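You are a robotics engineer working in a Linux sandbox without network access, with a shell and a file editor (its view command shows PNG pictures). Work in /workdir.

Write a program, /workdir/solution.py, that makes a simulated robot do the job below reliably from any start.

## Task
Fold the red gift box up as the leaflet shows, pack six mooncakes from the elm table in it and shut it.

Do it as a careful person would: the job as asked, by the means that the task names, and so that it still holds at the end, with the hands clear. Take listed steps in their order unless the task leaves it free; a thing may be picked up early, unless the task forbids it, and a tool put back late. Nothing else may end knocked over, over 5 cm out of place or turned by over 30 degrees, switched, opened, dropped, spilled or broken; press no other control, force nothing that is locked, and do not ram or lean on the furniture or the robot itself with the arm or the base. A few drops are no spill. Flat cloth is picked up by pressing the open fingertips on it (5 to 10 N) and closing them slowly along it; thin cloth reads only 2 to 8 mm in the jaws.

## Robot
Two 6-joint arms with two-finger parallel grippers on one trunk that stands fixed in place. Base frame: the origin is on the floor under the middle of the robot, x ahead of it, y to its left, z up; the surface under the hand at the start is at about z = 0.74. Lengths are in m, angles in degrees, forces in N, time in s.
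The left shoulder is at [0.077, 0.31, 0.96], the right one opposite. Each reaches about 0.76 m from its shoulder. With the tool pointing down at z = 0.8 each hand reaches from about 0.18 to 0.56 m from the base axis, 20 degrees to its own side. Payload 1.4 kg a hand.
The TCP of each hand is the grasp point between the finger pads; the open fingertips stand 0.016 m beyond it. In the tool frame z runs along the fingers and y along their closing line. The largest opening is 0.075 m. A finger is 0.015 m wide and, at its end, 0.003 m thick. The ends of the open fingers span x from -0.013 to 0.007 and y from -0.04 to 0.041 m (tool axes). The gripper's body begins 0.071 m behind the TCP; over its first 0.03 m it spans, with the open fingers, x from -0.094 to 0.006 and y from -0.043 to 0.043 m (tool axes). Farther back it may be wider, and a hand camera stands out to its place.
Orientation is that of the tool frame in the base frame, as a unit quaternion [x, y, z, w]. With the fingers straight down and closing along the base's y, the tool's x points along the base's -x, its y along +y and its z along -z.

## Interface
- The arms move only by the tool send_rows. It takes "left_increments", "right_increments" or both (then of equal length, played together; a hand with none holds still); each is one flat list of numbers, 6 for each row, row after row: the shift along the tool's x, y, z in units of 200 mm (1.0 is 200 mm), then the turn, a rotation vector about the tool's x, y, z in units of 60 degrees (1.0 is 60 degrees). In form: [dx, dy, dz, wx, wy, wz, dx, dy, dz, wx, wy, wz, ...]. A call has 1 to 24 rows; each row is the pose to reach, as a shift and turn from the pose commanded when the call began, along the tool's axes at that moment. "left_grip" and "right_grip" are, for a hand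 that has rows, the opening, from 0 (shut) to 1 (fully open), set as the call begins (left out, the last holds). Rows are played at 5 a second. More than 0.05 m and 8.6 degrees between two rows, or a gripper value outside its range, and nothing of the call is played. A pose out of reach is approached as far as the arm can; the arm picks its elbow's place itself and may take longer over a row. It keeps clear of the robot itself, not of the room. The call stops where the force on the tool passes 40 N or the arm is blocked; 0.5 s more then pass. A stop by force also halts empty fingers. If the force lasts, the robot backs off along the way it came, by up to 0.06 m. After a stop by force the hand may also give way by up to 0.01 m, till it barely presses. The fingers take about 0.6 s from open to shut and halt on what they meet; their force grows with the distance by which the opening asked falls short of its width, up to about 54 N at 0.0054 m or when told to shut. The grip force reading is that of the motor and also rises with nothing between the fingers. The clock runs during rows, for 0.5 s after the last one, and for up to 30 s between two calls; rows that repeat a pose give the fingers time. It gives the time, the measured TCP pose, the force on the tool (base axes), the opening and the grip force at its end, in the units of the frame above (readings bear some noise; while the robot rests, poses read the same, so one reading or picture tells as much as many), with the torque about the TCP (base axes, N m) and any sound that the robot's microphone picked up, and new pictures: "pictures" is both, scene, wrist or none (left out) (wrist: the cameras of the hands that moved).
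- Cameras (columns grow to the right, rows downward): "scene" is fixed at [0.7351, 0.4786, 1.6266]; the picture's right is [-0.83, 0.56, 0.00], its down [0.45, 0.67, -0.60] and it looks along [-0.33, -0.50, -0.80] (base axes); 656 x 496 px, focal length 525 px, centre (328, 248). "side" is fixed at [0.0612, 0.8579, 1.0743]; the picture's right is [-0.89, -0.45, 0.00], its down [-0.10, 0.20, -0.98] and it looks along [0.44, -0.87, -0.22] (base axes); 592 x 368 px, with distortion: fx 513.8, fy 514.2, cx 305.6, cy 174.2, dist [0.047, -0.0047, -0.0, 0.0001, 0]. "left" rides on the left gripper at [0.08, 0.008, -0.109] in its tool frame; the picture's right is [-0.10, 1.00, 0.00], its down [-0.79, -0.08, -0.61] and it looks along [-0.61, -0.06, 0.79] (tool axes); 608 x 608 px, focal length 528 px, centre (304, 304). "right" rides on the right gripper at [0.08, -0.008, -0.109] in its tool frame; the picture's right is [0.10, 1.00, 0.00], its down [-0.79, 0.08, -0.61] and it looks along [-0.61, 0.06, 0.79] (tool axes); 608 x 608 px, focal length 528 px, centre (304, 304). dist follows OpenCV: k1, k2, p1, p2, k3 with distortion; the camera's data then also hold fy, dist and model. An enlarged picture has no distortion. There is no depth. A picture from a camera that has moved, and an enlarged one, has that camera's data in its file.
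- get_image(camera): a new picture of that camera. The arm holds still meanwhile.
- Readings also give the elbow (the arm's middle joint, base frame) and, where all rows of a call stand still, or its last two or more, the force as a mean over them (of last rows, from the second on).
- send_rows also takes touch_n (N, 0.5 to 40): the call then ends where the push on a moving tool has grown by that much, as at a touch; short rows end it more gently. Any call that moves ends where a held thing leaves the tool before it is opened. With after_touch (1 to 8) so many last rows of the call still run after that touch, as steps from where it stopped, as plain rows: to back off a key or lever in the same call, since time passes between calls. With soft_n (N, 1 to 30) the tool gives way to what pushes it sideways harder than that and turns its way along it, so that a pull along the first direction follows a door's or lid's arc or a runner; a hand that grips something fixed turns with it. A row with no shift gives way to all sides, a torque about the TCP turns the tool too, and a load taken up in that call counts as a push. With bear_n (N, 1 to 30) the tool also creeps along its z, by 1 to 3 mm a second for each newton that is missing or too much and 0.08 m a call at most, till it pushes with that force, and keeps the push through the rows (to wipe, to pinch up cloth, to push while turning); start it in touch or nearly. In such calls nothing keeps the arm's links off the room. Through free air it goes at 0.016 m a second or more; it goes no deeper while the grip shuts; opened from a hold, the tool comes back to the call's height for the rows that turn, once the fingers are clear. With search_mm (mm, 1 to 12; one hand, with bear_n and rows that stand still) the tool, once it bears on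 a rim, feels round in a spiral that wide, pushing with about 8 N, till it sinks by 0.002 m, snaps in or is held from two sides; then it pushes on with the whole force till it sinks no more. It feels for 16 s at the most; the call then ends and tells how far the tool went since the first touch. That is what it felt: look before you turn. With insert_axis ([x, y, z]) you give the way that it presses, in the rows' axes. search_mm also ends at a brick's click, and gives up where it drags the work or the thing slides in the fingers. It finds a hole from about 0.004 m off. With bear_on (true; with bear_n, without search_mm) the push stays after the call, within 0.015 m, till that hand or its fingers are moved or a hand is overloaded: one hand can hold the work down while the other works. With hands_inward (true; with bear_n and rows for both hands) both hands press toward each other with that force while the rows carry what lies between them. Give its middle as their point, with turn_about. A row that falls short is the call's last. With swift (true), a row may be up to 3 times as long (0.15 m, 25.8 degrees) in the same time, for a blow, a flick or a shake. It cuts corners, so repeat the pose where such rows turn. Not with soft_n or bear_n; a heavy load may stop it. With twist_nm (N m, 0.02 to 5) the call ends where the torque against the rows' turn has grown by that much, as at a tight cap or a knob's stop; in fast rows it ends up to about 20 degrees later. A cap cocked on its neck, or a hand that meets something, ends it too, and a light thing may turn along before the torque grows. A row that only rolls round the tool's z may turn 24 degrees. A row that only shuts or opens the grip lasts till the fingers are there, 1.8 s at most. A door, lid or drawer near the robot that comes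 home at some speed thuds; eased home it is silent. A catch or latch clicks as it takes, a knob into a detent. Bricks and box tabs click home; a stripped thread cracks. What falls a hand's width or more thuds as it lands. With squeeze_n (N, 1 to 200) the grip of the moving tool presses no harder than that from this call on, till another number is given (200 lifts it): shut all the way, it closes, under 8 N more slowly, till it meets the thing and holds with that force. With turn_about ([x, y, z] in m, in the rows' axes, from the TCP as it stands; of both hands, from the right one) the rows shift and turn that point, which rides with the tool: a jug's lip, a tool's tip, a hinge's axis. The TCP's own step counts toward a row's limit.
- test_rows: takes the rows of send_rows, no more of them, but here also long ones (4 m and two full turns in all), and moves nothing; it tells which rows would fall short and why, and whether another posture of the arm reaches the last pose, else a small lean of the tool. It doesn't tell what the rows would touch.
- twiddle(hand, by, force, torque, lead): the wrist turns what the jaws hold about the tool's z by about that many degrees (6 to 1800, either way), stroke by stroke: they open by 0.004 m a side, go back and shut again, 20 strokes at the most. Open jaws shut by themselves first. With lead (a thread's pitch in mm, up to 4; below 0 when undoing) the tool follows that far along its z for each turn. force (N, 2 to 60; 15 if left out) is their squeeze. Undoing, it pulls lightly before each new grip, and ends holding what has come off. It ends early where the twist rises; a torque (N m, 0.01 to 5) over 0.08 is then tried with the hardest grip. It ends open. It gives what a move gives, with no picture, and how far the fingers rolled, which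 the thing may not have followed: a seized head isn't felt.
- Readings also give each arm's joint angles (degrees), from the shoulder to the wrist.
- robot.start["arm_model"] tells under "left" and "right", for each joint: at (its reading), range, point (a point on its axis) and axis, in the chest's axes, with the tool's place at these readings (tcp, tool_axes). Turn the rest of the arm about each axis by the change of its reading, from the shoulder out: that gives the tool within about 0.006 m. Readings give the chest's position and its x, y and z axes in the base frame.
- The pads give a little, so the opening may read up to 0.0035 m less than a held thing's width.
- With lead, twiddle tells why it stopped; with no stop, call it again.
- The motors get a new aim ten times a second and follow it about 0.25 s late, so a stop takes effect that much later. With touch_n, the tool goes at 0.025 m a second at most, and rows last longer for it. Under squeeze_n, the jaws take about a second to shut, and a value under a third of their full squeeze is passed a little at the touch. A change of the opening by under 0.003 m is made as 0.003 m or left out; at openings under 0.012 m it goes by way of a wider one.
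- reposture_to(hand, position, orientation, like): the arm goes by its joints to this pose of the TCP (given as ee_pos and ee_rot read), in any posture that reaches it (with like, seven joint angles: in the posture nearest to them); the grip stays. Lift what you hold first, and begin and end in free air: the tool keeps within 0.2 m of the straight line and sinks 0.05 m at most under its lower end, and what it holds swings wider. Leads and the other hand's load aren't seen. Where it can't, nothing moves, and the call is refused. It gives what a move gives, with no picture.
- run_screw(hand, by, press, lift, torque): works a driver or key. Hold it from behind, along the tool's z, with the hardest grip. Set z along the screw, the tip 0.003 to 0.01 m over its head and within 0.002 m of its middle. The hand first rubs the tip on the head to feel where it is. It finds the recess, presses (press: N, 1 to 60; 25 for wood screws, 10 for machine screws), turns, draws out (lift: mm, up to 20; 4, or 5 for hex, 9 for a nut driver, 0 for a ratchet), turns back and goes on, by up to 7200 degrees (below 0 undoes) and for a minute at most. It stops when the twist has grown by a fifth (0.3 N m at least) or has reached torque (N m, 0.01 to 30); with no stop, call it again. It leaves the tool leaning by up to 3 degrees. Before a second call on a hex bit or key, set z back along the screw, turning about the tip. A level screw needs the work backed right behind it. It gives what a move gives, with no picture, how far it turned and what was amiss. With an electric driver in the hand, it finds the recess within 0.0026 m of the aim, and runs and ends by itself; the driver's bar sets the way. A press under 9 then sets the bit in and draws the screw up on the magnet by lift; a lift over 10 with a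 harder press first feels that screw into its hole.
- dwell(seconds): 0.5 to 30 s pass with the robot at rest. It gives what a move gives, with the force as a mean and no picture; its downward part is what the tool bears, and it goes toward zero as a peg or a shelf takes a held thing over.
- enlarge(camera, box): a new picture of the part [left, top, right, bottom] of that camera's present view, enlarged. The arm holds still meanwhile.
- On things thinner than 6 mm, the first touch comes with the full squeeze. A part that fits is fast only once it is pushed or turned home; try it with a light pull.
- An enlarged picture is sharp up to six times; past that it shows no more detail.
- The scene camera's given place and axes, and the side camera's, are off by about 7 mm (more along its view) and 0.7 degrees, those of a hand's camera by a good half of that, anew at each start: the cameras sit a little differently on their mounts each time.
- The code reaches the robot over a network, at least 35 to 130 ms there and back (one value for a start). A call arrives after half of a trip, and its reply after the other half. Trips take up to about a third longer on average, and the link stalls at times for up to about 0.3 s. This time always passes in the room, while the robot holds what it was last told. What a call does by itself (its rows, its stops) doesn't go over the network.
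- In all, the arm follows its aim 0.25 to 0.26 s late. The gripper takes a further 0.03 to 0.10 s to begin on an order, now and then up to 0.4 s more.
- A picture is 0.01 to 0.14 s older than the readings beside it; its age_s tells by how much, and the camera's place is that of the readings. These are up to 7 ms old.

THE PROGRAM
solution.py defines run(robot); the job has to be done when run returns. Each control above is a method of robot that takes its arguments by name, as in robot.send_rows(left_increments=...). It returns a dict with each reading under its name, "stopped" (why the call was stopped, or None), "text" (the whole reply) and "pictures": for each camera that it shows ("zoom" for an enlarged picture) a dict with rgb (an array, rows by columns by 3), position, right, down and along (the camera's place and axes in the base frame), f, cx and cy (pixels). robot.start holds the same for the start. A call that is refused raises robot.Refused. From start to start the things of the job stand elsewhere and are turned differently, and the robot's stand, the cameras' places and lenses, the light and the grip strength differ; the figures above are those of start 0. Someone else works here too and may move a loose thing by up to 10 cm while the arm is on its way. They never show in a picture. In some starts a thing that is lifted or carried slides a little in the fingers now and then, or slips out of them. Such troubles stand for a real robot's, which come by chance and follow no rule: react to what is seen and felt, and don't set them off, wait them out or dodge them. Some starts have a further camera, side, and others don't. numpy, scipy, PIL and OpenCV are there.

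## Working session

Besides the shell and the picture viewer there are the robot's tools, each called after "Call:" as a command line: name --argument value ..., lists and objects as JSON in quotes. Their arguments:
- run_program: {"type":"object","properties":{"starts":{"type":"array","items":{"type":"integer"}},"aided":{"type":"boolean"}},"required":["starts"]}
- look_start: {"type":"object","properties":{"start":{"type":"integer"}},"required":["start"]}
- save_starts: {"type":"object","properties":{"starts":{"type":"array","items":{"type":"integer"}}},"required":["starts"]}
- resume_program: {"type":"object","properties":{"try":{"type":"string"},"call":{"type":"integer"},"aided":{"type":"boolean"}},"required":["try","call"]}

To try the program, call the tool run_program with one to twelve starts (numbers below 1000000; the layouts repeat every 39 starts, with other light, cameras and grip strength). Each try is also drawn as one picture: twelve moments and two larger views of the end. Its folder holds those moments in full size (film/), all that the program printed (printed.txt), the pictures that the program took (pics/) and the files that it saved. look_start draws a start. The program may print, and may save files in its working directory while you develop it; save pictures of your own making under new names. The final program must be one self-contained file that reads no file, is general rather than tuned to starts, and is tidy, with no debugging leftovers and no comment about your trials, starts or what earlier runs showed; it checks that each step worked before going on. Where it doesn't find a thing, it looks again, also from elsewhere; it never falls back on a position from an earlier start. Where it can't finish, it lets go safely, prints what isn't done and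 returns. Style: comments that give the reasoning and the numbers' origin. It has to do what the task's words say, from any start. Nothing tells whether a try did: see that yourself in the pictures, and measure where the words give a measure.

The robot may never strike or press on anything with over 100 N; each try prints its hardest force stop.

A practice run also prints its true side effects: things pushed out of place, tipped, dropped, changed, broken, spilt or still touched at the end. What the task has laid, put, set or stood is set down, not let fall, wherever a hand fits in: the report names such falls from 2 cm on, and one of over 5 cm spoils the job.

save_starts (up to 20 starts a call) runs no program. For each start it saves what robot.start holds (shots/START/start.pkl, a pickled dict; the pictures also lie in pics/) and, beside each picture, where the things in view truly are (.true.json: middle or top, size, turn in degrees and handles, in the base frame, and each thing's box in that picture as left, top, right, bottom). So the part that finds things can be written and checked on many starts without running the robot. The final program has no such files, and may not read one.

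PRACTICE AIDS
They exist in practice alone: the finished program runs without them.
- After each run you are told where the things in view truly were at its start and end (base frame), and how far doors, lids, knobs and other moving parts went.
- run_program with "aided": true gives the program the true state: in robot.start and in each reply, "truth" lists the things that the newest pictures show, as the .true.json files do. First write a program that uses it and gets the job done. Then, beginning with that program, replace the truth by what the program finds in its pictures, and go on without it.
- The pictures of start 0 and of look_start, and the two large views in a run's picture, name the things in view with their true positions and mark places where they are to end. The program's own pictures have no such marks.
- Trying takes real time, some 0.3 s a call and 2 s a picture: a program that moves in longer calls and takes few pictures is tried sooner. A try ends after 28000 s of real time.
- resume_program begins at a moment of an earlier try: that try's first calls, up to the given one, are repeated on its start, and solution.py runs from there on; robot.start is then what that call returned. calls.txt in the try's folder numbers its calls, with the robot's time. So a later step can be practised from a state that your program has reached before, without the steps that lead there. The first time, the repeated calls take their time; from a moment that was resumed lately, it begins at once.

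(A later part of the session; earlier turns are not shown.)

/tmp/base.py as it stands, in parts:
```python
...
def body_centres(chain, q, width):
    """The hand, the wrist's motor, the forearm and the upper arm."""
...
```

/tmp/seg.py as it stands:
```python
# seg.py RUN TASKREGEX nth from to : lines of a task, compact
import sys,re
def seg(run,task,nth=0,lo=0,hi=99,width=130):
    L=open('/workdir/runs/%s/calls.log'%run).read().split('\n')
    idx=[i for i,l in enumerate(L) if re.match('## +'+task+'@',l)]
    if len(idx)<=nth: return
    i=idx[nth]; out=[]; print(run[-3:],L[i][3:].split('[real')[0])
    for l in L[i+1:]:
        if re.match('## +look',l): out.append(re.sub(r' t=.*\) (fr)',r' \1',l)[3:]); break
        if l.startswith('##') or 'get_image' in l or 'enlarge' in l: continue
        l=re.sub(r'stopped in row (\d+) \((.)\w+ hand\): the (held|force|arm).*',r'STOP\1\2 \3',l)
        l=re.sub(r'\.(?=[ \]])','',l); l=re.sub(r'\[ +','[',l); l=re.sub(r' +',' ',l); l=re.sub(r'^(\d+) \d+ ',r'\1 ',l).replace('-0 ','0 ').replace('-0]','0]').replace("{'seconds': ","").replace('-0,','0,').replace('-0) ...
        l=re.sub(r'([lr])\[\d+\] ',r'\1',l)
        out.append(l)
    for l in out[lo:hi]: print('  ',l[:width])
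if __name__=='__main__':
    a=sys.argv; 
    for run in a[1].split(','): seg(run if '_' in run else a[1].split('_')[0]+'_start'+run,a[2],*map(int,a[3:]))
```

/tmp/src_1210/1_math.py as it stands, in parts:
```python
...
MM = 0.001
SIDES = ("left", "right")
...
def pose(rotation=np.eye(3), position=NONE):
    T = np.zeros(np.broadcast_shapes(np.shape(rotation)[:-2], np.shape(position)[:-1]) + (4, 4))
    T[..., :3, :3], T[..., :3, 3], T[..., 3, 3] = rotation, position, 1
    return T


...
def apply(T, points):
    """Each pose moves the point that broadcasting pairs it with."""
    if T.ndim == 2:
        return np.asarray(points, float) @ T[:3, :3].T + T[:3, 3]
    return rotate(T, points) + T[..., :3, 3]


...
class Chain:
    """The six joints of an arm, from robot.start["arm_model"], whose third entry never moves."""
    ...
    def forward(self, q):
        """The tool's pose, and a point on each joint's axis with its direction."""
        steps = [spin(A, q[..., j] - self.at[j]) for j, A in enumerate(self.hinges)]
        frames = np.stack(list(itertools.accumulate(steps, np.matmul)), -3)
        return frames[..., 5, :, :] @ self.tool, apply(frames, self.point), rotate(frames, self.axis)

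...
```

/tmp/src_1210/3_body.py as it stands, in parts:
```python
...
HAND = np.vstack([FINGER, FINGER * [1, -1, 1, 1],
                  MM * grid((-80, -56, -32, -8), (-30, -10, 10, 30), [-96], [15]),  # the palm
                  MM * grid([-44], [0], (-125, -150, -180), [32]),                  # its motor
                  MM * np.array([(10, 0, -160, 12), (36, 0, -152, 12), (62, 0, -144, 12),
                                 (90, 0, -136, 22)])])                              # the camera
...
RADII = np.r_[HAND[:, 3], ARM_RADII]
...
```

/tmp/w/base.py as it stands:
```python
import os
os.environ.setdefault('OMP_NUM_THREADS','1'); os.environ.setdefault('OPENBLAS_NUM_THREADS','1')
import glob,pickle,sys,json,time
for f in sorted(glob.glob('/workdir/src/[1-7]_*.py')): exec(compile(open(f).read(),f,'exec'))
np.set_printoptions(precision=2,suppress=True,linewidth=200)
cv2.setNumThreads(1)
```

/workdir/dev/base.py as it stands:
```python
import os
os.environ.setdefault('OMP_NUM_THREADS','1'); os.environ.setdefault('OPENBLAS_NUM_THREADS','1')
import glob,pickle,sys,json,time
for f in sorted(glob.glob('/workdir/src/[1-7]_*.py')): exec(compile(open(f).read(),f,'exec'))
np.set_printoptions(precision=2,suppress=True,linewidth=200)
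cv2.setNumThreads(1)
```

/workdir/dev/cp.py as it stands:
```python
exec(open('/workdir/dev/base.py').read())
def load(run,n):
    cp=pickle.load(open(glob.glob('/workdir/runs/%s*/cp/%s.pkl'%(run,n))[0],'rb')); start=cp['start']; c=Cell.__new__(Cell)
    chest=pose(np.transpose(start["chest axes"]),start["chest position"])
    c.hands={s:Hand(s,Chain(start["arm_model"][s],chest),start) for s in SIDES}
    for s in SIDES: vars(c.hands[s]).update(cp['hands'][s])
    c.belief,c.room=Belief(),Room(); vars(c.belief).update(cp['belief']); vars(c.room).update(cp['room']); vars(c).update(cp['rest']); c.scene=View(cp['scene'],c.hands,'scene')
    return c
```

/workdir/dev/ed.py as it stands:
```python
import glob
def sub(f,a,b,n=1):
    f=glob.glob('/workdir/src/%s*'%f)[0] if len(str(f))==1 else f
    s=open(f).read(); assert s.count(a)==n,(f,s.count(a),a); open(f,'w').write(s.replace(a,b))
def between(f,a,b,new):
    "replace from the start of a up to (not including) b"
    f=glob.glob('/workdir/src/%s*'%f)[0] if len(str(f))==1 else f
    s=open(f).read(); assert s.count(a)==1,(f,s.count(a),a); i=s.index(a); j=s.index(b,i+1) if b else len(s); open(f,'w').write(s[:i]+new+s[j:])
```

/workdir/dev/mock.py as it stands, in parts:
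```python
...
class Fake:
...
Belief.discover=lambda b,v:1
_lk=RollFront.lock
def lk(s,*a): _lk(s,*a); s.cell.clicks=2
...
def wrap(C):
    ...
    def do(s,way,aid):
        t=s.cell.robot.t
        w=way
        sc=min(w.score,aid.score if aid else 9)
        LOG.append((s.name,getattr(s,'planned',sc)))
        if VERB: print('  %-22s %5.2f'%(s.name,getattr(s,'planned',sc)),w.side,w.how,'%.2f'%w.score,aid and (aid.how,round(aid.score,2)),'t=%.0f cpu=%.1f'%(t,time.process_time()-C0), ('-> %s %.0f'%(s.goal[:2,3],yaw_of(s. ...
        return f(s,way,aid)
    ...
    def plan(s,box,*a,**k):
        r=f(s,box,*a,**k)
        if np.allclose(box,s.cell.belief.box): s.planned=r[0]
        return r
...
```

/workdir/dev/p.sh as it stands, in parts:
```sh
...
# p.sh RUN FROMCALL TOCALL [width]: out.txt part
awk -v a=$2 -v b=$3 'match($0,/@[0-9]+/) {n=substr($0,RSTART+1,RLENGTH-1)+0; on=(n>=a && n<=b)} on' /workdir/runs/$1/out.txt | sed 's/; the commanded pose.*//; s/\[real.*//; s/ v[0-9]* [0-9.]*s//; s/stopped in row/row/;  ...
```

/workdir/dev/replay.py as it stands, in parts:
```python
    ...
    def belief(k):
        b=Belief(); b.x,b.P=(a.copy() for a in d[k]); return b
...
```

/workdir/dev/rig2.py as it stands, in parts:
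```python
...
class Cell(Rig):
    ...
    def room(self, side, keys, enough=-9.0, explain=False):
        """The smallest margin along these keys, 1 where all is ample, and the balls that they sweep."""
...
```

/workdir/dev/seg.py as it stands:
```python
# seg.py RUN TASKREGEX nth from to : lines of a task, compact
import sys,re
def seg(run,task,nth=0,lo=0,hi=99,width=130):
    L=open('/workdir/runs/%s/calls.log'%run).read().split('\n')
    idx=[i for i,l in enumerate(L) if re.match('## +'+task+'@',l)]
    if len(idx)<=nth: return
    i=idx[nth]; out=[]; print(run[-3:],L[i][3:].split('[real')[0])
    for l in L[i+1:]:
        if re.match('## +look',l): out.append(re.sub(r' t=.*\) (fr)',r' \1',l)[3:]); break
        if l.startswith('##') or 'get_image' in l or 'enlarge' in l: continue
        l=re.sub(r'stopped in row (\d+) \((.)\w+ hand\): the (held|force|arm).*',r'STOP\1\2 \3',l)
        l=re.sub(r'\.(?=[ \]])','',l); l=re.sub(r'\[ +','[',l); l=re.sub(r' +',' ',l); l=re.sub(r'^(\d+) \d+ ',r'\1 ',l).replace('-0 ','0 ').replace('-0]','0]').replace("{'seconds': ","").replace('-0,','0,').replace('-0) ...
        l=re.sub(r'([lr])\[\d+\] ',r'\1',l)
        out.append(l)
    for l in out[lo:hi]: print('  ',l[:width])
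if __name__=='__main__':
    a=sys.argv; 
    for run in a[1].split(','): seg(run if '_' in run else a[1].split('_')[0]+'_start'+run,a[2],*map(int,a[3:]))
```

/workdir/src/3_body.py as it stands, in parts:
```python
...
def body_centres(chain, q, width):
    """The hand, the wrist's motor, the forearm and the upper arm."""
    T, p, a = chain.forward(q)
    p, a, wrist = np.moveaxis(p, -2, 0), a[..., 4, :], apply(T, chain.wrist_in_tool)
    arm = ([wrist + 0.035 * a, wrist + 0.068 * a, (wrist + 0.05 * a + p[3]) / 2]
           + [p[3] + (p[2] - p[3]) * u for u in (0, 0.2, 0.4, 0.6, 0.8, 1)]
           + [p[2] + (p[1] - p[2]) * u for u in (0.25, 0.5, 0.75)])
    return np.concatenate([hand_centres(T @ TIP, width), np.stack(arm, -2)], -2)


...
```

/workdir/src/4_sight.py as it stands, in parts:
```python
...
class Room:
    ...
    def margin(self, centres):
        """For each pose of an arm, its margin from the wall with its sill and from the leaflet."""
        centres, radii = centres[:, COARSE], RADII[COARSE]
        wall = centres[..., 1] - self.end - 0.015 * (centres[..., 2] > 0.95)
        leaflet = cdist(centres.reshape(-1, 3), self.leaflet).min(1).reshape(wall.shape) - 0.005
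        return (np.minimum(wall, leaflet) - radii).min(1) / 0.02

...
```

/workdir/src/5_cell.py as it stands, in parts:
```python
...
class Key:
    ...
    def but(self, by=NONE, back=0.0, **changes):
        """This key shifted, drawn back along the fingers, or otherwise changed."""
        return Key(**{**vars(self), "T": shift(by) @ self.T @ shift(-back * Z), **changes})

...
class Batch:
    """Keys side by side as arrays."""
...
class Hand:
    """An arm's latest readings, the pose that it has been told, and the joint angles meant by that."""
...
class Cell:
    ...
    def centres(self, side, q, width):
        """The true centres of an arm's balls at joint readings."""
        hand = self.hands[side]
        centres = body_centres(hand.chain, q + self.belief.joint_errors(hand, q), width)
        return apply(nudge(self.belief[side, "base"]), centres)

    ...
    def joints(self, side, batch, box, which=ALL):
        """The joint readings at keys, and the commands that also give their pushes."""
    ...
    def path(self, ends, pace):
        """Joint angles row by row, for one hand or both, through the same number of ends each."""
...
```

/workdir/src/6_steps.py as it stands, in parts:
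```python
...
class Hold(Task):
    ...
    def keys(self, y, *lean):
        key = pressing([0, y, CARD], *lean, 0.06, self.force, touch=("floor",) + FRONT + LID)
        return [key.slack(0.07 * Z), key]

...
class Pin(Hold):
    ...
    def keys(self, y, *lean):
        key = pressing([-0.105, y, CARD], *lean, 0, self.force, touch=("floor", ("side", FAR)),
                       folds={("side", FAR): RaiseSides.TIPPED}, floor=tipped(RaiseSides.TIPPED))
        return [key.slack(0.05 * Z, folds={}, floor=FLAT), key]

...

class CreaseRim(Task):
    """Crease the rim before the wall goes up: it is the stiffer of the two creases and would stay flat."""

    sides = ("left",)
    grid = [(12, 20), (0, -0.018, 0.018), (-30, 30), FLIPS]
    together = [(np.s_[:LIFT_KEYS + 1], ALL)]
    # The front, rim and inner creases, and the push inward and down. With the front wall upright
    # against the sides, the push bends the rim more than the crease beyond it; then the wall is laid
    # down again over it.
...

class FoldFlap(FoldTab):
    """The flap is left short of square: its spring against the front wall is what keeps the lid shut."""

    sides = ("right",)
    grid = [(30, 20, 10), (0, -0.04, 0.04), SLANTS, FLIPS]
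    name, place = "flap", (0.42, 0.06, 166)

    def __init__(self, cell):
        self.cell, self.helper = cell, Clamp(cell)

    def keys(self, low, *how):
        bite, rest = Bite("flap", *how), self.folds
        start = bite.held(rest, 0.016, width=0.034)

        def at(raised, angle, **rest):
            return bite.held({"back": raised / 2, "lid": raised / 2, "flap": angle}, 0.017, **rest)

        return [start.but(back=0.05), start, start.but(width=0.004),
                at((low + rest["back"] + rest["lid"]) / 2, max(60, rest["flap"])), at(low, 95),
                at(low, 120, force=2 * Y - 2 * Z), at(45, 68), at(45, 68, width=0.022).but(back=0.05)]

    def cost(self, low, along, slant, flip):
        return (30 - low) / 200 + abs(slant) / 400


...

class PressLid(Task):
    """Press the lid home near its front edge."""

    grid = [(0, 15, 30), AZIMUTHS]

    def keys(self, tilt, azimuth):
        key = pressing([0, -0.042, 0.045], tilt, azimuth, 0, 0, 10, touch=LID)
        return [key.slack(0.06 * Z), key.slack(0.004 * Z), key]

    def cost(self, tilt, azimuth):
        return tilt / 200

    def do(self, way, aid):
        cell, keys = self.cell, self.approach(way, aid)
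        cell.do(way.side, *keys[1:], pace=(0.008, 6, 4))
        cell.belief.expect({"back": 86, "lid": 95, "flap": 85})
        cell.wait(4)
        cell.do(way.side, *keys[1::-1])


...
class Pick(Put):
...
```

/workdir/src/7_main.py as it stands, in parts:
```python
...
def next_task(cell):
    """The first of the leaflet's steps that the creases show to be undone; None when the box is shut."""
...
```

```bash
cd /workdir; cat > /tmp/m6.py <<'E'
exec(open('/workdir/dev/cp.py').read())
for n,how in ((489,(8,195)),(498,(8,210)),(463,(18,210))):
    c=load('103_start124',n); print('end',c.room.end,'edge',c.room.edge,c.room.loose)
    cake=c.room.loose[0] if n!=463 else np.array([.382,-.485,.766]); p=Pick(c,cake); ks=p.keys(*how); b=Batch(ks,c.belief.folds); q=c.joints('right',b,c.belief.box)[0]
    cen=c.centres('right',q,b.width)
    for k in range(3):
        d=cen[k,:,1]-RADII; i=np.argsort(d)[:3]; print(k,q[k].round(),[(j,(cen[k,j]*1000).round().tolist(),round(d[j]*1000)) for j in i])
E
python3 /tmp/m6.py 2>&1 | sed 's/np.int64//g'; ls runs/103_start124/pics | awk -F_ '$1>=486 && $1<=498' | tr '\n' ' '
```

```text
end -0.578 edge 0.1980000000000001 [array([ 0.38, -0.5 ,  0.77])]
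0 [-30.  27.  99.  46.  87. -29.] [((71), [433.0, -543.0, 918.0], -554), ((70), [419.0, -542.0, 916.0], -553), ((69), [405.0, -542.0, 914.0], -553)]
1 [-29.  34. 102.  35.  87. -28.] [((71), [442.0, -543.0, 859.0], -554), ((70), [427.0, -543.0, 857.0], -554), ((69), [413.0, -542.0, 855.0], -553)]
2 [-29.  38. 104.  30.  87. -28.] [((71), [442.0, -543.0, 829.0], -554), ((70), [427.0, -543.0, 827.0], -554), ((69), [413.0, -542.0, 825.0], -553)]
end -0.578 edge 0.1980000000000001 [array([ 0.38, -0.5 ,  0.77])]
0 [-29.  27.  99.  47.  86. -44.] [((66), [373.0, -542.0, 908.0], -553), ((67), [387.0, -539.0, 910.0], -550), ((62), [373.0, -540.0, 896.0], -549)]
1 [-29.  34. 103.  36.  86. -43.] [((66), [382.0, -541.0, 849.0], -552), ((67), [395.0, -537.0, 851.0], -548), ((62), [381.0, -539.0, 837.0], -548)]
2 [-29.  38. 104.  31.  86. -43.] [((66), [382.0, -540.0, 819.0], -551), ((67), [395.0, -537.0, 821.0], -548), ((62), [381.0, -539.0, 807.0], -548)]
end -0.578 edge 0.1980000000000001 [array([ 0.33, -0.44,  0.77])]
0 [-32.  20. 111.  36.  78. -45.] [((66), [359.0, -536.0, 904.0], -547), ((67), [373.0, -533.0, 909.0], -544), ((62), [361.0, -534.0, 892.0], -543)]
1 [-30.  29. 112.  25.  79. -43.] [((66), [377.0, -532.0, 847.0], -543), ((67), [391.0, -529.0, 852.0], -540), ((62), [379.0, -530.0, 835.0], -539)]
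2 [-30.  33. 114.  19.  79. -43.] [((66), [377.0, -532.0, 817.0], -543), ((67), [391.0, -529.0, 822.0], -540), ((62), [379.0, -530.0, 805.0], -539)]
486_left.json 486_left.png 487_right.json 487_right.png 489_right.json 489_right.png 495_right.json 495_right.png 
```

View /workdir/runs/103_start124/film/10_970s.png

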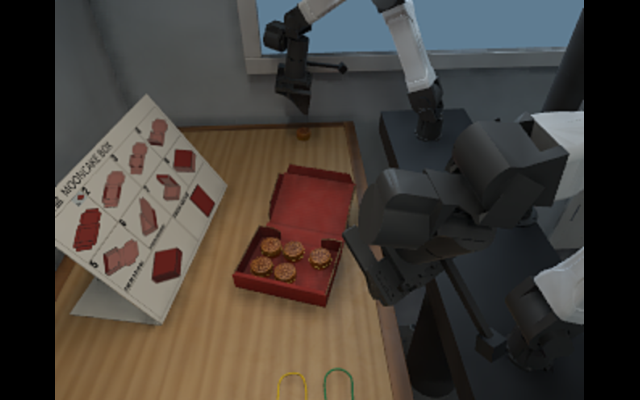

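```bash
cd /workdir; cat > /tmp/m6.py <<'E'
exec(open('/workdir/dev/cp.py').read())
for n,how,up in ((489,(8,195),0.027),(498,(8,210),0.027),(498,(8,210),0),(463,(18,210),0.02),(463,(18,210),0)):
    c=load('103_start124',n)
    cake=c.room.loose[0] if n!=463 else np.array([.382,-.485,.766]); p=Pick(c,cake); ks=[p.keys(*how)[2].but(up*Z)]; b=Batch(ks,c.belief.folds); q=c.joints('right',b,c.belief.box)[0]
    cen=c.centres('right',q,b.width)[0]
    print(n,how,up,q.round())
    for j in list(range(len(HAND)-5,len(HAND)-4))+list(range(len(HAND)-1,len(RADII)-3)): print('   ',j,(cen[j]*1000).round(),round((cen[j,1]-RADII[j])*1000),end='')
    print()
E
python3 /tmp/m6.py 2>&1 | sed 's/np.int64//g'; python3 dev/seg.py 103_start124 c5 1 0 30 170; python3 - <<'E'
from PIL import Image
a=[Image.open('/workdir/runs/103_start124/pics/%s.png'%n) for n in ('489_right',)]
import glob
print(sorted(glob.glob('/workdir/runs/103_start124/pics/*scene*png'))[-5:])
E
```

```text
489 (8, 195) 0.027 [[-29.  35. 102.  35.  87. -28.]]
    90 [ 396. -496.  960.] -528    94 [ 269. -491.  898.] -513    95 [ 365. -479.  958.] -511    96 [ 337. -463.  954.] -495    97 [ 370. -482.  996.] -514    98 [ 387. -492. 1036.] -532    99 [ 350. -471. 1064.] -511    100 [ 314. -451. 1091.] -491    101 [ 277. -430. 1119.] -470    102 [ 240. -409. 1146.] -449    103 [ 203. -388. 1174.] -428
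498 (8, 210) 0.027 [[-29.  34. 103.  36.  86. -43.]]
    90 [ 395. -492.  960.] -524    94 [ 271. -519.  898.] -541    95 [ 364. -475.  959.] -507    96 [ 335. -459.  956.] -491    97 [ 369. -478.  997.] -510    98 [ 387. -488. 1036.] -528    99 [ 350. -468. 1064.] -508    100 [ 314. -447. 1092.] -487    101 [ 277. -427. 1119.] -467    102 [ 240. -407. 1147.] -447    103 [ 203. -386. 1175.] -426
498 (8, 210) 0 [[-29.  38. 104.  31.  86. -43.]]
    90 [ 395. -492.  933.] -524    94 [ 271. -519.  871.] -541    95 [ 364. -475.  932.] -507    96 [ 335. -459.  929.] -491    97 [ 369. -478.  970.] -510    98 [ 387. -488. 1009.] -528    99 [ 353. -469. 1040.] -509    100 [ 318. -450. 1072.] -490    101 [ 283. -431. 1103.] -471    102 [ 249. -412. 1134.] -452    103 [ 214. -392. 1165.] -432
463 (18, 210) 0.02 [[-30.  30. 113.  23.  79. -43.]]
    90 [ 371. -488.  954.] -520    94 [ 259. -512.  871.] -534    95 [ 341. -470.  948.] -502    96 [ 313. -454.  940.] -486    97 [ 342. -471.  986.] -503    98 [ 355. -479. 1028.] -519    99 [ 321. -460. 1060.] -500    100 [ 287. -440. 1091.] -480    101 [ 253. -420. 1123.] -460    102 [ 219. -400. 1155.] -440    103 [ 185. -380. 1186.] -420
463 (18, 210) 0 [[-30.  33. 114.  19.  79. -43.]]
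    90 [ 371. -488.  934.] -520    94 [ 259. -512.  851.] -534    95 [ 341. -470.  928.] -502    96 [ 313. -454.  920.] -486    97 [ 342. -471.  966.] -503    98 [ 355. -479. 1008.] -519    99 [ 323. -461. 1042.] -501    100 [ 291. -442. 1077.] -482    101 [ 259. -423. 1111.] -463    102 [ 227. -405. 1145.] -445    103 [ 195. -386. 1179.] -426
124 c5@466 0.66 right (18, 210) (18, 210) [ 382. -485.]->[351.  17.] 
   467 r[-107 513 98] w67.8 F[2 -1 -1] B(-8,-1,-1) 
   469 r[-147 514 28] w67.8 F[0 0 -1] B(-8,-1,-1) STOP9r arm
   470 r[-146 514 27] w74.9 F[0 0 0] B(-8,-1,-1) 
   471 r[-123 523 80] w74.9 F[0 0 -1] B(-8,-1,-1) 
   472 r[65 316 242] w74.9 F[-1 0 0] B(-8,-1,-1) 
     look@475 fr89 ri82 in97 ba11 li14 fl70 sN89 sF90 feN90 feF90 beN87 beF87 wN85 wF86 | err(7,1,0.6)   cakes 2+4
['/workdir/runs/103_start124/pics/000_scene.png', '/workdir/runs/103_start124/pics/002_scene.png', '/workdir/runs/103_start124/pics/395_scene.png', '/workdir/runs/103_start124/pics/428_scene.png', '/workdir/runs/103_start124/pics/515_scene.png']
```

```bash
cd /workdir; python3 dev/seg.py 103_start124 c6 1 0 6 170; python3 - <<'E'
exec(open('/workdir/dev/cp.py').read())
c=load('103_start124',489)
for how,tip in (((8,195),(-143,517,36)),((18,210),(-147,514,28)),((8,210),None)):
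    p=Pick(c,c.room.loose[0]); k=p.keys(*how)[2]; print(how,(k.T[:3,3]*1000).round())
    if tip: k=k.but(np.array(tip)*MM-k.T[:3,3])
    b=Batch([k],c.belief.folds); q=c.joints('right',b,c.belief.box)[0]; cen=c.centres('right',q,b.width)[0]
    T,pp,a=c.hands['right'].chain.forward(q); print('  q',q.round(),'J4',(pp[0,3]*1000).round(),'axis',a[0,3].round(2),'J5',(pp[0,4]*1000).round(),a[0,4].round(2))
    d=cen[:,1]-RADII; i=np.argsort(d)[:2]; print('  ',[(int(j),(cen[j]*1000).round().tolist()) for j in i], (cen[98]*1000).round())
E
python3 - <<'E'
import json
for n in ('489_right','495_right'):
    j=json.load(open('/workdir/runs/103_start124/pics/%s.json'%n)); print({k:j[k] for k in j if k in('position','along')})
E
ls runs/103_start124/rec | awk -F_ '$1>=463 && $1<=500' | tr '\n' ' '
```

```text
124 c6@498 0.56 right (8, 210) (8, 225) [ 376. -496.]->[368.  71.] 
   499 r[-111 518 99] w68.0 F[1 0 -1] B(-8,-1,-1) 
   501 r[-121 516 11] w68.0 F[0 1 1] B(-8,-1,-1) 
   502 r[-121 516 9] w45.4 F[0 0 2] B(-8,-1,-1) 
   503 r[-143 102 52] w45.4 F[-5 -5 -2] B(-8,-1,-1) 
   504 r[57 -22 47] w45.4 F[0 1 -1] B(-8,-1,-1) 
   506 r[56 -25 14] w45.4 F[0 1 1] B(-7,-1,0) 
(8, 195) [-121.  515.    9.]
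  q [[-29.  39.  95.  37.  87. -28.]] J4 [ 413. -495. 1038.] axis [ 0.48  0.88 -0.  ] J5 [ 457. -519.  971.] [-0.87  0.48 -0.15]
   [(71, [462.0, -552.0, 856.0]), (70, [448.0, -551.0, 854.0])] [ 407. -501. 1036.]
(18, 210) [-122.  514.    9.]
  q [[-31.  34. 106.  26.  79. -44.]] J4 [ 379. -492. 1029.] axis [0.52 0.86 0.  ] J5 [ 427. -521.  967.] [-0.83  0.5  -0.25]
   [(66, [395.0, -550.0, 836.0]), (67, [409.0, -547.0, 840.0])] [ 373. -497. 1027.]
(8, 210) [-121.  515.    9.]
  q [[-29.  38. 104.  31.  86. -43.]] J4 [ 393. -482. 1011.] axis [0.48 0.88 0.  ] J5 [ 436. -506.  943.] [-0.87  0.48 -0.13]
   [(66, [382.0, -540.0, 819.0]), (67, [396.0, -537.0, 821.0])] [ 388. -488. 1009.]
{'position': [0.4264, -0.4825, 0.9316], 'along': [0.1819, 0.7988, -0.5735]}
{'position': [0.3317, -0.0039, 0.8813], 'along': [0.7024, 0.4567, -0.546]}
0463_look.pkl 0475_look.pkl 0482_glance.pkl 0489_look.pkl 0498_look.pkl 
```

```bash
cd /workdir; python3 - <<'E'
from PIL import Image
a=Image.open('start0/pics/000_scene.png'); b=Image.open('start0/pics/000_side.png')
im=Image.new('RGB',(1312,800)); im.paste(a.crop((150,0,656,200)).resize((1012,400),Image.LANCZOS),(0,0)); im.paste(b.crop((0,0,592,200)).resize((1184,400),Image.LANCZOS),(0,400)); im.save('view/a.png')
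E
ls shots | tr '\n' ' '
```

```text
0 1 10 11 12 13 14 15 16 17 18 19 2 20 21 22 23 24 25 26 27 28 29 3 30 31 32 33 34 35 36 37 38 39 4 5 6 7 8 9 
```

View /workdir/view/a.png

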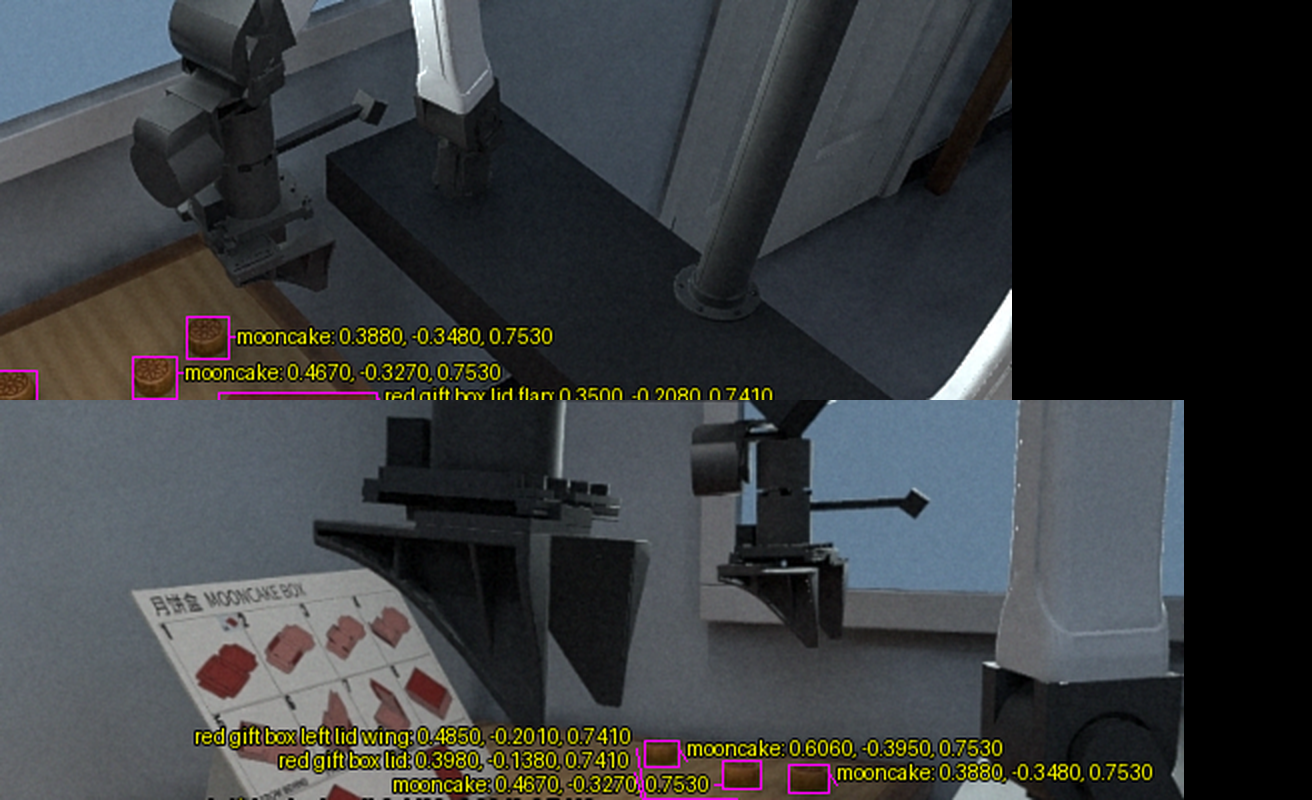

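```bash
cd /workdir; python3 - <<'E'
exec(open('/workdir/dev/base.py').read())
start=pickle.load(open('shots/0/start.pkl','rb'))
chest=pose(np.transpose(start["chest axes"]),start["chest position"])
hands={s:Hand(s,Chain(start["arm_model"][s],chest),start) for s in SIDES}
out=[]
for cam in ('scene','side'):
    p=start['pictures'][cam]; im=cv2.resize(np.ascontiguousarray(p['rgb']),None,fx=1.5,fy=1.5); R=np.array([p['right'],p['down'],p['along']])
    for s,h in hands.items():
        T,pp,a=h.chain.forward(h.q); print(s,a[4].round(2),pp[4].round(3),apply(T,h.chain.wrist_in_tool).round(3))
        c=(body_centres(h.chain,h.q,h.width)-p['position'])@R.T
        for k in range(len(HAND)-8,len(RADII)):
            u=1.5*(c[k,:2]/c[k,2]*p['f']+[p['cx'],p['cy']]); cv2.circle(im,tuple(int(v) for v in u),int(1.5*RADII[k]/c[k,2]*p['f']),(255,255,0) if k in(95,96,97) else (0,255,0),1)
    out.append(im)
im=np.zeros((744,984+888,3),np.uint8); im[:744,:984]=out[0]; im[:552,984:]=out[1]; cv2.imwrite('view/a.png',cv2.resize(im[...,::-1],None,fx=.8,fy=.8,interpolation=cv2.INTER_AREA))
E
sed -n '/^class Chain/,/def joints/p' src/1_math.py
```

```text
left [0.87 0.49 0.01] [0.35 0.47 1.16] [0.32 0.45 1.16]
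right [-0.96 -0.29 -0.  ] [ 0.42 -0.19  1.12] [ 0.38 -0.2   1.12]
left [0.87 0.49 0.01] [0.35 0.47 1.16] [0.32 0.45 1.16]
right [-0.96 -0.29 -0.  ] [ 0.42 -0.19  1.12] [ 0.38 -0.2   1.12]
class Chain:
    """The six joints of an arm, from robot.start["arm_model"], whose third entry never moves."""

    USED = [0, 1, 3, 4, 5, 6]

    def __init__(self, model, chest):
        self.at, self.range, point, axis = (np.array(model[key])[self.USED]
                                            for key in ("at", "range", "point", "axis"))
        self.point, self.axis = p, a = apply(chest, point), unit(rotate(chest, axis))
        self.hinges = [hinge(*line) for line in zip(p, a)]
        self.tool = chest @ pose(Rotation.from_matrix(np.transpose(model["tool_axes"])).as_matrix(), model["tcp"])
        # The last two axes meet in the wrist point, which makes the inverse a closed form.
        self.wrist = p[5] + a[5] * np.dot(p[4] - p[5], a[5])
        self.wrist_in_tool = apply(inverse(self.tool), self.wrist)

    def forward(self, q):
        """The tool's pose, and a point on each joint's axis with its direction."""
        steps = [spin(A, q[..., j] - self.at[j]) for j, A in enumerate(self.hinges)]
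        frames = np.stack(list(itertools.accumulate(steps, np.matmul)), -3)
        return frames[..., 5, :, :] @ self.tool, apply(frames, self.point), rotate(frames, self.axis)

    def joints(self, T):
```

View /workdir/view/a.png

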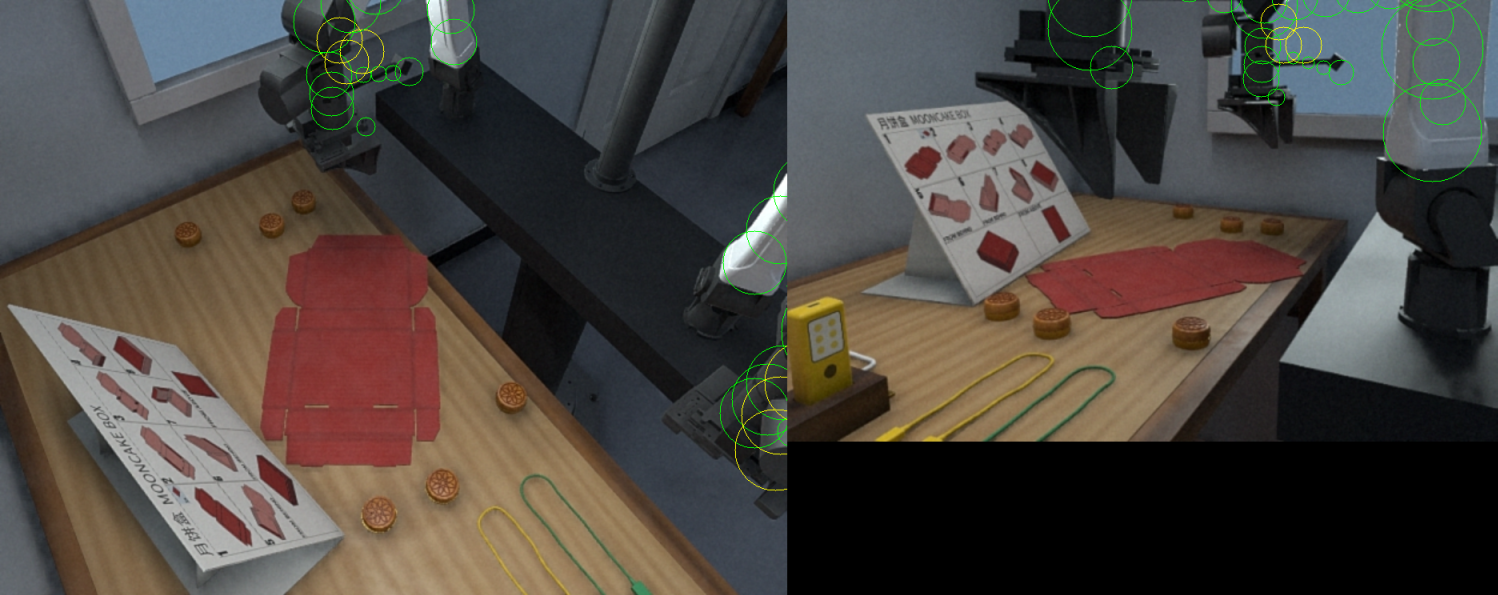

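```bash
cd /workdir; cat > /tmp/m7.py <<'E'
exec(open('/workdir/dev/cp.py').read())
import re
K={'RaiseSides':RaiseSides,'CreaseRim':CreaseRim,'RollFront':RollFront,'ShutLid':ShutLid,'LiftLid':LiftLid,'FoldFlap':FoldFlap}
for run in sorted(glob.glob('/workdir/runs/103_*')):
    out=open(run+'/out.txt').read(); o=[]
    for m in re.finditer(r'^(\w+)@(\d+) ([-\d.]+)',out,re.M):
        if not glob.glob(run+'/cp/%s.pkl'%m[2]) or any(x.startswith(m[1][:5]+':') for x in o): continue
        if m[1] in('Carry','Drag','MoveCake','PressLid') or m[1][0]=='c': continue
        c=load(run.split('/')[-1],m[2]); c.tried.clear(); t=next_task(c)
        if t is None: continue
        o.append('%s:%s>%.2f'%(m[1][:5],m[3],t.plan(c.belief.box)[0]))
    print(run[-3:],' '.join(x.replace('0.','.') for x in o),flush=True)
E
python3 - <<'E'
import sys; sys.path.insert(0,'/workdir/dev')
from ed import *
sub(3,'''    p, a, wrist = np.moveaxis(p, -2, 0), a[..., 4, :], apply(T, chain.wrist_in_tool)
''','''    # The right arm's axes are the left one's mirror images, but both motors stand out away from the robot.
    p, a, wrist = np.moveaxis(p, -2, 0), np.sign(chain.point[0, 1]) * a[..., 4, :], apply(T, chain.wrist_in_tool)
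''')
E
time python3 /tmp/m7.py
```

```text
117 Raise:.84>.84 sN:.93>.93 sF:.89>.93 beN:.86>.86 beF:.46>.46 feN:.91>.91 feF:.57>.57 Creas:.74>.74 RollF:.69>.69 LiftL:.72>.72 wF:.57>.57 flap:.60>.60 ShutL:.38>.38
118 Raise:.91>.91 sN:.93>.93 sF:.98>.98 beN:1.03>.76 beF:.70>.70 feN:1.03>1.03 feF:.77>.77 Creas:.71>.57 RollF:.65>.65 LiftL:.62>.62 wF:.74>.74 wN:.40>.40 flap:.75>.47 ShutL:.48>.48
119 Raise:.90>.90 sN:.93>.93 sF:.81>.93 beN:.86>.38 beF:.72>.72 feN:.99>.99 feF:.76>.76 Creas:.42>.34 RollF:.34>.34 LiftL:.58>.58 flap:.87>.87 ShutL:.40>.40
120 Raise:.59>.59 sN:.93>.93 sF:.89>.93 beN:.54>.04 beF:.95>.95 feN:.87>.87 feF:.96>.96 Creas:.68>.68 uN:1.05>1.05 RollF:.53>.53 LiftL:.57>.57 wF:.63>.63 wN:.48>.48 flap:.87>.87 ShutL:.38>.38
121 Raise:.67>.60 sN:.87>.87 sF:.72>.79 beN:.93>.89 beF:.99>.99 feN:.73>.73 feF:1.03>1.03 Creas:.78>.78 RollF:.52>.52 LiftL:.58>.58 wN:.80>.80 flap:.74>.74 ShutL:.49>.49
122 Raise:.83>.90 sN:.93>.93 sF:.93>.93 beN:.86>.86 beF:.90>.90 feN:.90>.90 feF:1.02>1.02 Creas:.71>.71 RollF:.55>.55 LiftL:.77>.77 wF:.38>.38 wN:.43>.43 flap:.83>.83 ShutL:.44>.44
123 Raise:.90>.70 sN:.93>.93 sF:.93>.98 beN:.59>.28 beF:.75>.75 feN:.90>.90 feF:.58>.58 Creas:.78>.71 uF:.98>.98 RollF:.65>.65 LiftL:.58>.58 wF:.57>.57 wN:.74>.64 flap:.77>.74 ShutL:.48>.48
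124 Raise:.81>.81 sN:.97>.97 sF:1.02>1.03 beN:.85>.48 beF:.61>.61 feN:.99>.99 feF:.87>.87 Creas:.58>.58 RollF:.46>.46 LiftL:.63>.63 wF:.43>.43 wN:.30>.30 ShutL:.43>.43
t64 Raise:.90>.90 sN:.93>.93 sF:.48>.93 beN:.86>.86 beF:.71>.71 feN:.90>.90 feF:1.00>1.00 Creas:.81>.81 RollF:.58>.58 LiftL:.64>.64 wF:.55>.55 wN:.40>.40 flap:.52>.52 ShutL:.46>.46
t65 Raise:.59>.61 sN:.93>.93 sF:.93>.93 beN:.86>.83 beF:.61>.61 feN:.93>.93 feF:.87>.87 Creas:.75>.75 RollF:.70>.70 LiftL:.67>.67 wF:.42>.42 wN:.68>.68 flap:.74>.74 ShutL:.46>.46
real	0m19.584s
user	0m19.378s
sys	0m0.139s
```

```bash
cd /workdir; sed -n 55,100p dev/mock.py; (timeout 560 python3 dev/mock.py $(seq 0 2 38) > /tmp/mockA.txt 2>&1 &) ; timeout 560 python3 dev/mock.py $(seq 1 2 37) > /tmp/mockB.txt 2>&1; sleep 10; cut -c1-420 /tmp/mockA.txt | head -5; wc -l /tmp/mock[AB].txt
```

```text
Belief.admit=lambda b,v: v and _admit(b,v)
Room.notice=lambda r,b,v:list(r.loose)
Belief.discover=lambda b,v:1
_lk=RollFront.lock
def lk(s,*a): _lk(s,*a); s.cell.clicks=2
RollFront.lock=lk
_both=Cell.both
def both(c,keys,*a,**k):
    _both(c,keys,*a,**k)
    for side in keys:
        q=c.joints(side,Batch(keys[side][-1:],c.belief.folds),c.belief.box)[0][0]
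        c.robot.true=getattr(c.robot,'true',{}); c.robot.true[side]=(c.robot.T[side].copy(),q); c.hands[side].q=q
Cell.both=both
_upd=Hand.update
def cls(c):
    for s in c.__subclasses__(): yield s; yield from cls(s)
LOG=[]
def wrap(C):
    f=C.__dict__.get('do')
    if not f: return
    def do(s,way,aid):
        t=s.cell.robot.t
        w=way
        sc=min(w.score,aid.score if aid else 9)
        LOG.append((s.name,getattr(s,'planned',sc)))
        if VERB: print('  %-22s %5.2f'%(s.name,getattr(s,'planned',sc)),w.side,w.how,'%.2f'%w.score,aid and (aid.how,round(aid.score,2)),'t=%.0f cpu=%.1f'%(t,time.process_time()-C0), ('-> %s %.0f'%(s.goal[:2,3],yaw_of(s.goal)%360)) if hasattr(s,'goal') else (way.task.cake[:2].round(2),apply(s.cell.belief.box,aid.task.top)[:2].round(2),'high %.3f'%max(k.T[2,3] for k in s.course(way,aid)[2])) if isinstance(s,MoveCake) else '')
        return f(s,way,aid)
    C.do=do
for C in list(cls(Task)): wrap(C)
def wrapplan(C):
    f=C.__dict__['plan']
    def plan(s,box,*a,**k):
        r=f(s,box,*a,**k)
        if np.allclose(box,s.cell.belief.box): s.planned=r[0]
        return r
    C.plan=plan
for C in [Task]+list(cls(Task)):
    if 'plan' in C.__dict__: wrapplan(C)
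def short(n): return n if isinstance(n,str) else ''.join(w[0] for w in n[0].split())+'NF'[n[1]<0]
if __name__=='__main__':
  for n in [int(a) for a in sys.argv[1:] if a[0]!='-']:
    print('==',n,end=' '); C0=time.process_time(); LOG.clear()
    r=Fake(n); run(r)
    print('  ',' '.join('%s:%.1f'%(short(a).replace('cake ','c'),b) if b<.45 else short(a).replace('cake ','c') for a,b in LOG))
    print('   sim %.0f s, %d calls, %d pics, cpu %.0f'%(r.t,r.calls,r.pics,time.process_time()-C0),flush=True)
== 0 box [0.502, 0.014] 146.0 edge 0.26 end -0.53 leaflet x 0.65 6 cakes
   RaiseSides sN sF Carry beN beF feN feF CreaseRim RollFront LiftLid Carry wF Carry wN Carry flap c1 c2 c3 c4 c5 c6 ShutLid PressLid
   sim 795 s, 316 calls, 115 pics, cpu 27
== 2 box [0.461, -0.022] 195.0 edge 0.27 end -0.53 leaflet x 0.66 6 cakes
   RaiseSides sN sF beN Carry beF feN feF CreaseRim RollFront Carry LiftLid Carry wF:0.4 Carry wN Carry flap c1 c2 c3 c4 c5 c6 ShutLid PressLid
  48 /tmp/mockA.txt
  51 /tmp/mockB.txt
  99 total
```

```bash
cd /workdir; cat /tmp/mock[AB].txt | grep -v "^   sim" | sed 's/box \[.*cakes//; s/RaiseSides/RS/; s/CreaseRim/CR/; s/RollFront/RF/; s/Carry/C/g; s/LiftLid/LL/; s/ShutLid/SL/; s/PressLid/PL/; s/MoveCake/MC/g' | paste -sd' ' | sed 's/== /\n/g' | tr -s ' ' | sort -n | cut -c1-200
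```

```text
0 RS sN sF C beN beF feN feF CR RF LL C wF C wN C flap c1 c2 c3 c4 c5 c6 SL PL 
1 RS C sN sF beN MC C beF feN feF CR RF LL C wF:0.4 C wN C flap c1 c2 c3 c4 c5 c6 SL PL 
2 RS sN sF beN C beF feN feF CR RF C LL C wF:0.4 C wN C flap c1 c2 c3 c4 c5 c6 SL PL 
3 Drag RS sN sF C beN beF feN feF C CR RF LL C wF:0.4 C wN flap c1 c2 c3 c4 c5 c6 SL PL 
4 Drag RS sN C sF beN beF feN feF C CR C RF C LL C wF C wN flap c1 c2 c3 c4 c5 c6 SL PL 
5 Drag RS C sN sF C beN C beF feN feF CR RF C LL C wF C wN C flap c1 c2 c3 c4 c5 c6 SL PL 
6 RS C sN sF C beN C beF feN feF CR RF LL C wF C wN C flap c1 c2 c3 c4 c5 c6 SL PL 
7 RS sN sF MC C beN beF MC C feN C feF C CR RF C LL C wF:0.4 C wN flap c1 c2 c3 c4 c5 c6 SL PL 
8 RS C sN sF C beN C beF feN feF CR C RF LL C wF:0.4 C wN C flap c1 c2 c3 c4 MC c5 c6:-0.0 SL PL 
9 Drag RS C sN sF C beN C beF feN feF CR RF LL C wF:0.4 C wN C flap c1 c2 c3 c4 c5 c6 SL PL 
10 Drag RS C sN sF C beN C beF feN feF CR RF LL C wF C wN C flap c1 c2 c3 c4 c5 c6 SL PL 
11 RS sN sF C beN beF feN feF CR RF LL C wF:0.4 C wN C flap c1 c2 c3 c4 c5 MC c6 SL PL 
12 Drag RS sN sF C beN C beF:0.4 C feN C feF CR C RF C LL C wF:0.4 C wN flap c1 c2 c3 c4 c5 MC:0.4 c6 C SL PL 
13 RS sN sF C beN C beF feN feF CR RF C LL C wF C wN C flap c1 c2 c3 c4 c5 MC c6 SL PL 
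14 Drag RS C sN sF C beN C beF feN feF CR RF C LL C wF:0.4 C wN C flap c1 c2 c3 c4 c5 c6 SL PL 
15 RS sN sF C beN beF C feN feF C CR RF C LL C wF:0.4 C wN flap c1 c2 c3 c4 c5 c6 SL PL 
16 Drag RS C sN sF C beN beF feN feF CR RF LL C wF:0.4 C wN C flap c1 c2 c3 c4 c5 c6 SL PL 
17 Drag RS sN sF C beN C beF feN feF CR RF LL C wF:0.4 C wN C flap c1 c2 c3 c4 c5 MC c6 SL PL 
18 RS sN sF C beN beF feN feF CR RF LL C wF C wN C flap c1 c2 c3 c4 c5 MC c6 SL PL 
19 Drag RS sN sF C beN C beF feN feF CR RF C LL C wF C wN C flap c1 c2 c3 c4 c5 c6 SL PL 
20 Drag RS C sN sF C beN MC C beF feN feF CR C RF C LL C wF C wN C flap c1 c2 c3 c4 c5 c6 SL PL 
21 RS sN sF beN C beF feN feF CR RF C LL C wF:0.4 C wN C flap c1 c2 c3 c4 c5 c6 SL PL 
22 RS sN sF beN MC C beF feN feF CR RF C LL C wF C wN C flap c1 c2 c3 c4 c5 c6 SL PL 
23 RS C sN sF C beN beF feN feF CR RF LL C wF C wN C flap c1 c2 c3 c4 c5 c6 SL PL 
24 Drag RS C sN sF C beN beF feN feF CR RF LL C wF C wN C flap c1 c2 c3 c4 c5 MC c6 SL PL 
25 RS sN sF C beN beF C feN feF CR C RF LL C wF C wN C flap c1 c2 c3 c4 c5 c6 SL PL 
26 RS C sN sF C beN beF feN feF C CR C RF C LL C wF:0.4 C wN C flap c1 c2 c3 c4 c5 MC c6 SL PL 
27 RS C sN sF beN MC C beF feN feF CR RF LL C wF C wN C flap c1 c2 c3 c4 c5 c6 SL PL 
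28 RS C sN sF C beN beF feN feF CR RF LL C wF:0.4 C wN C flap c1 c2 c3 c4 c5 MC c6 SL PL 
29 RS sN sF C beN C beF feN feF CR RF LL C wF:0.4 C wN C flap c1 c2 c3 c4 c5 c6 SL PL 
30 RS sN sF C beN:0.4 C beF feN feF CR RF C LL C wF:0.4 C wN flap c1 c2 c3 c4 c5 MC c6 SL PL 
31 RS sN sF beN C beF feN feF CR RF LL C wF:0.4 C wN C flap c1 c2 c3 c4 c5 c6 SL PL 
33 RS sN sF C beN beF feN feF C CR RF LL C wF C wN flap c1 c2 c3 c4 c5 c6 SL PL
```

```bash
cd /workdir; python3 - <<'E'
import sys; sys.path.insert(0,'/workdir/dev')
from ed import *
sub(4,'self.end - 0.015 * (centres[..., 2] > 0.95)','self.end - 0.02 * (centres[..., 2] > 0.9)')
E
python3 dev/mock.py 8 -v | tail -12 | cut -c1-220 &  python3 dev/mock.py 32 34 35 36 37 38 | grep -v "^   sim" | cut -c1-200; wait; sed -n 1,54p dev/mock.py | grep -n "end\b" | cut -c1-220
```

```text
  flap                    0.87 right (10, 0, -20, 1) 0.87 ((0, -1, 0), np.float64(1.04)) t=596 cpu=19.1 
  cake 1                  1.02 left (18, 195) 1.05 ((18, 150), np.float64(1.02)) t=627 cpu=21.3 (array([0.56, 0.32]), array([0.47, 0.02]), 'high 0.064')
  cake 2                  0.84 left (8, 180) 1.05 ((8, 60), np.float64(0.84)) t=647 cpu=23.8 (array([0.45, 0.29]), array([0.48, 0.07]), 'high 0.064')
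  cake 3                  1.05 right (18, 195) 1.05 ((18, 195), np.float64(1.05)) t=668 cpu=26.3 (array([ 0.55, -0.26]), array([0.42, 0.03]), 'high 0.155')
  cake 4                  0.71 right (18, 165) 1.05 ((18, 225), np.float64(1.02)) t=688 cpu=28.8 (array([ 0.47, -0.26]), array([0.42, 0.08]), 'high 0.110')
  MoveCake                1.03 left (46, 195) 1.03 ((46, 120), np.float64(1.03)) t=710 cpu=36.8 (array([0.72, 0.33]), array([0.56, 0.32]), 'high 0.020')
  cake 5                  1.03 left (18, 195) 1.05 ((18, 210), np.float64(1.03)) t=729 cpu=39.2 (array([0.56, 0.32]), array([0.36, 0.03]), 'high 0.064')
  cake 6                 -0.02 right (50, 210) -0.02 ((50, 180), np.float64(-0.02)) t=749 cpu=46.6 (array([ 0.74, -0.26]), array([0.37, 0.09]), 'high 0.180')
  ShutLid                 0.46 left (35, -1) 0.90 ((55, 0, 1), np.float64(1.04)) t=779 cpu=47.4 
  PressLid                1.04 left (0, 240) 1.04 None t=832 cpu=47.5 
   RaiseSides Carry sN sF Carry beN Carry beF feN feF CreaseRim Carry RollFront LiftLid Carry wF:0.4 Carry wN Carry flap c1 c2 c3 c4 MoveCake c5 c6:-0.0 ShutLid PressLid
   sim 849 s, 349 calls, 130 pics, cpu 48
== 32 box [0.422, 0.037] 181.0 edge 0.27 end -0.44 leaflet x 0.69 6 cakes
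   Drag RaiseSides Carry sN sF Carry beN Carry beF feN feF CreaseRim RollFront LiftLid Carry wF Carry wN Carry flap c1 c2 c3 c4 c5 c6 ShutLid PressLid
== 34 box [0.401, 0.068] 192.0 edge 0.18 end -0.48 leaflet x 0.55 6 cakes
   RaiseSides sN sF beN Carry beF Carry feN feF CreaseRim RollFront LiftLid Carry wF:0.4 Carry wN Carry flap c1 c2 c3 c4 c5 MoveCake c6 ShutLid PressLid
== 35 box [0.393, -0.033] 178.0 edge 0.22 end -0.50 leaflet x 0.48 6 cakes
   RaiseSides Carry sN sF Carry beN beF feN feF CreaseRim Carry RollFront Carry LiftLid Carry wF:0.4 Carry wN Carry flap c1 c2 c3 c4 c5 c6 ShutLid PressLid
== 36 box [0.538, 0.086] 196.0 edge 0.30 end -0.44 leaflet x 0.73 6 cakes
   Drag RaiseSides sN sF beN MoveCake Carry beF feN feF CreaseRim RollFront LiftLid Carry wF Carry wN Carry flap c1 c2 c3 c4 c5 MoveCake c6 ShutLid PressLid
== 37 box [0.417, 0.031] 203.0 edge 0.21 end -0.52 leaflet x 0.59 6 cakes
   RaiseSides sN sF beN Carry beF feN feF CreaseRim RollFront Carry LiftLid Carry wF Carry wN Carry flap c1 c2 c3 c4 c5 c6 ShutLid PressLid
== 38 box [0.367, 0.003] 187.0 edge 0.21 end -0.49 leaflet x 0.63 6 cakes
   RaiseSides sN sF beN beF Carry feN feF CreaseRim RollFront LiftLid Carry wF:0.4 Carry wN Carry flap c1 c2 c3 c4 c5 c6 ShutLid PressLid
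44:            if all(length(p-o)>.02 for o in c.room.loose): c.room.loose.append(p)
45:    print('box',b['centre'][:2],b['yaw']%360,'edge %.2f end %.2f'%(c.room.edge,c.room.end),'leaflet x %.2f'%c.room.leaflet[:,0].min(),len(c.room.loose),'cakes')
```

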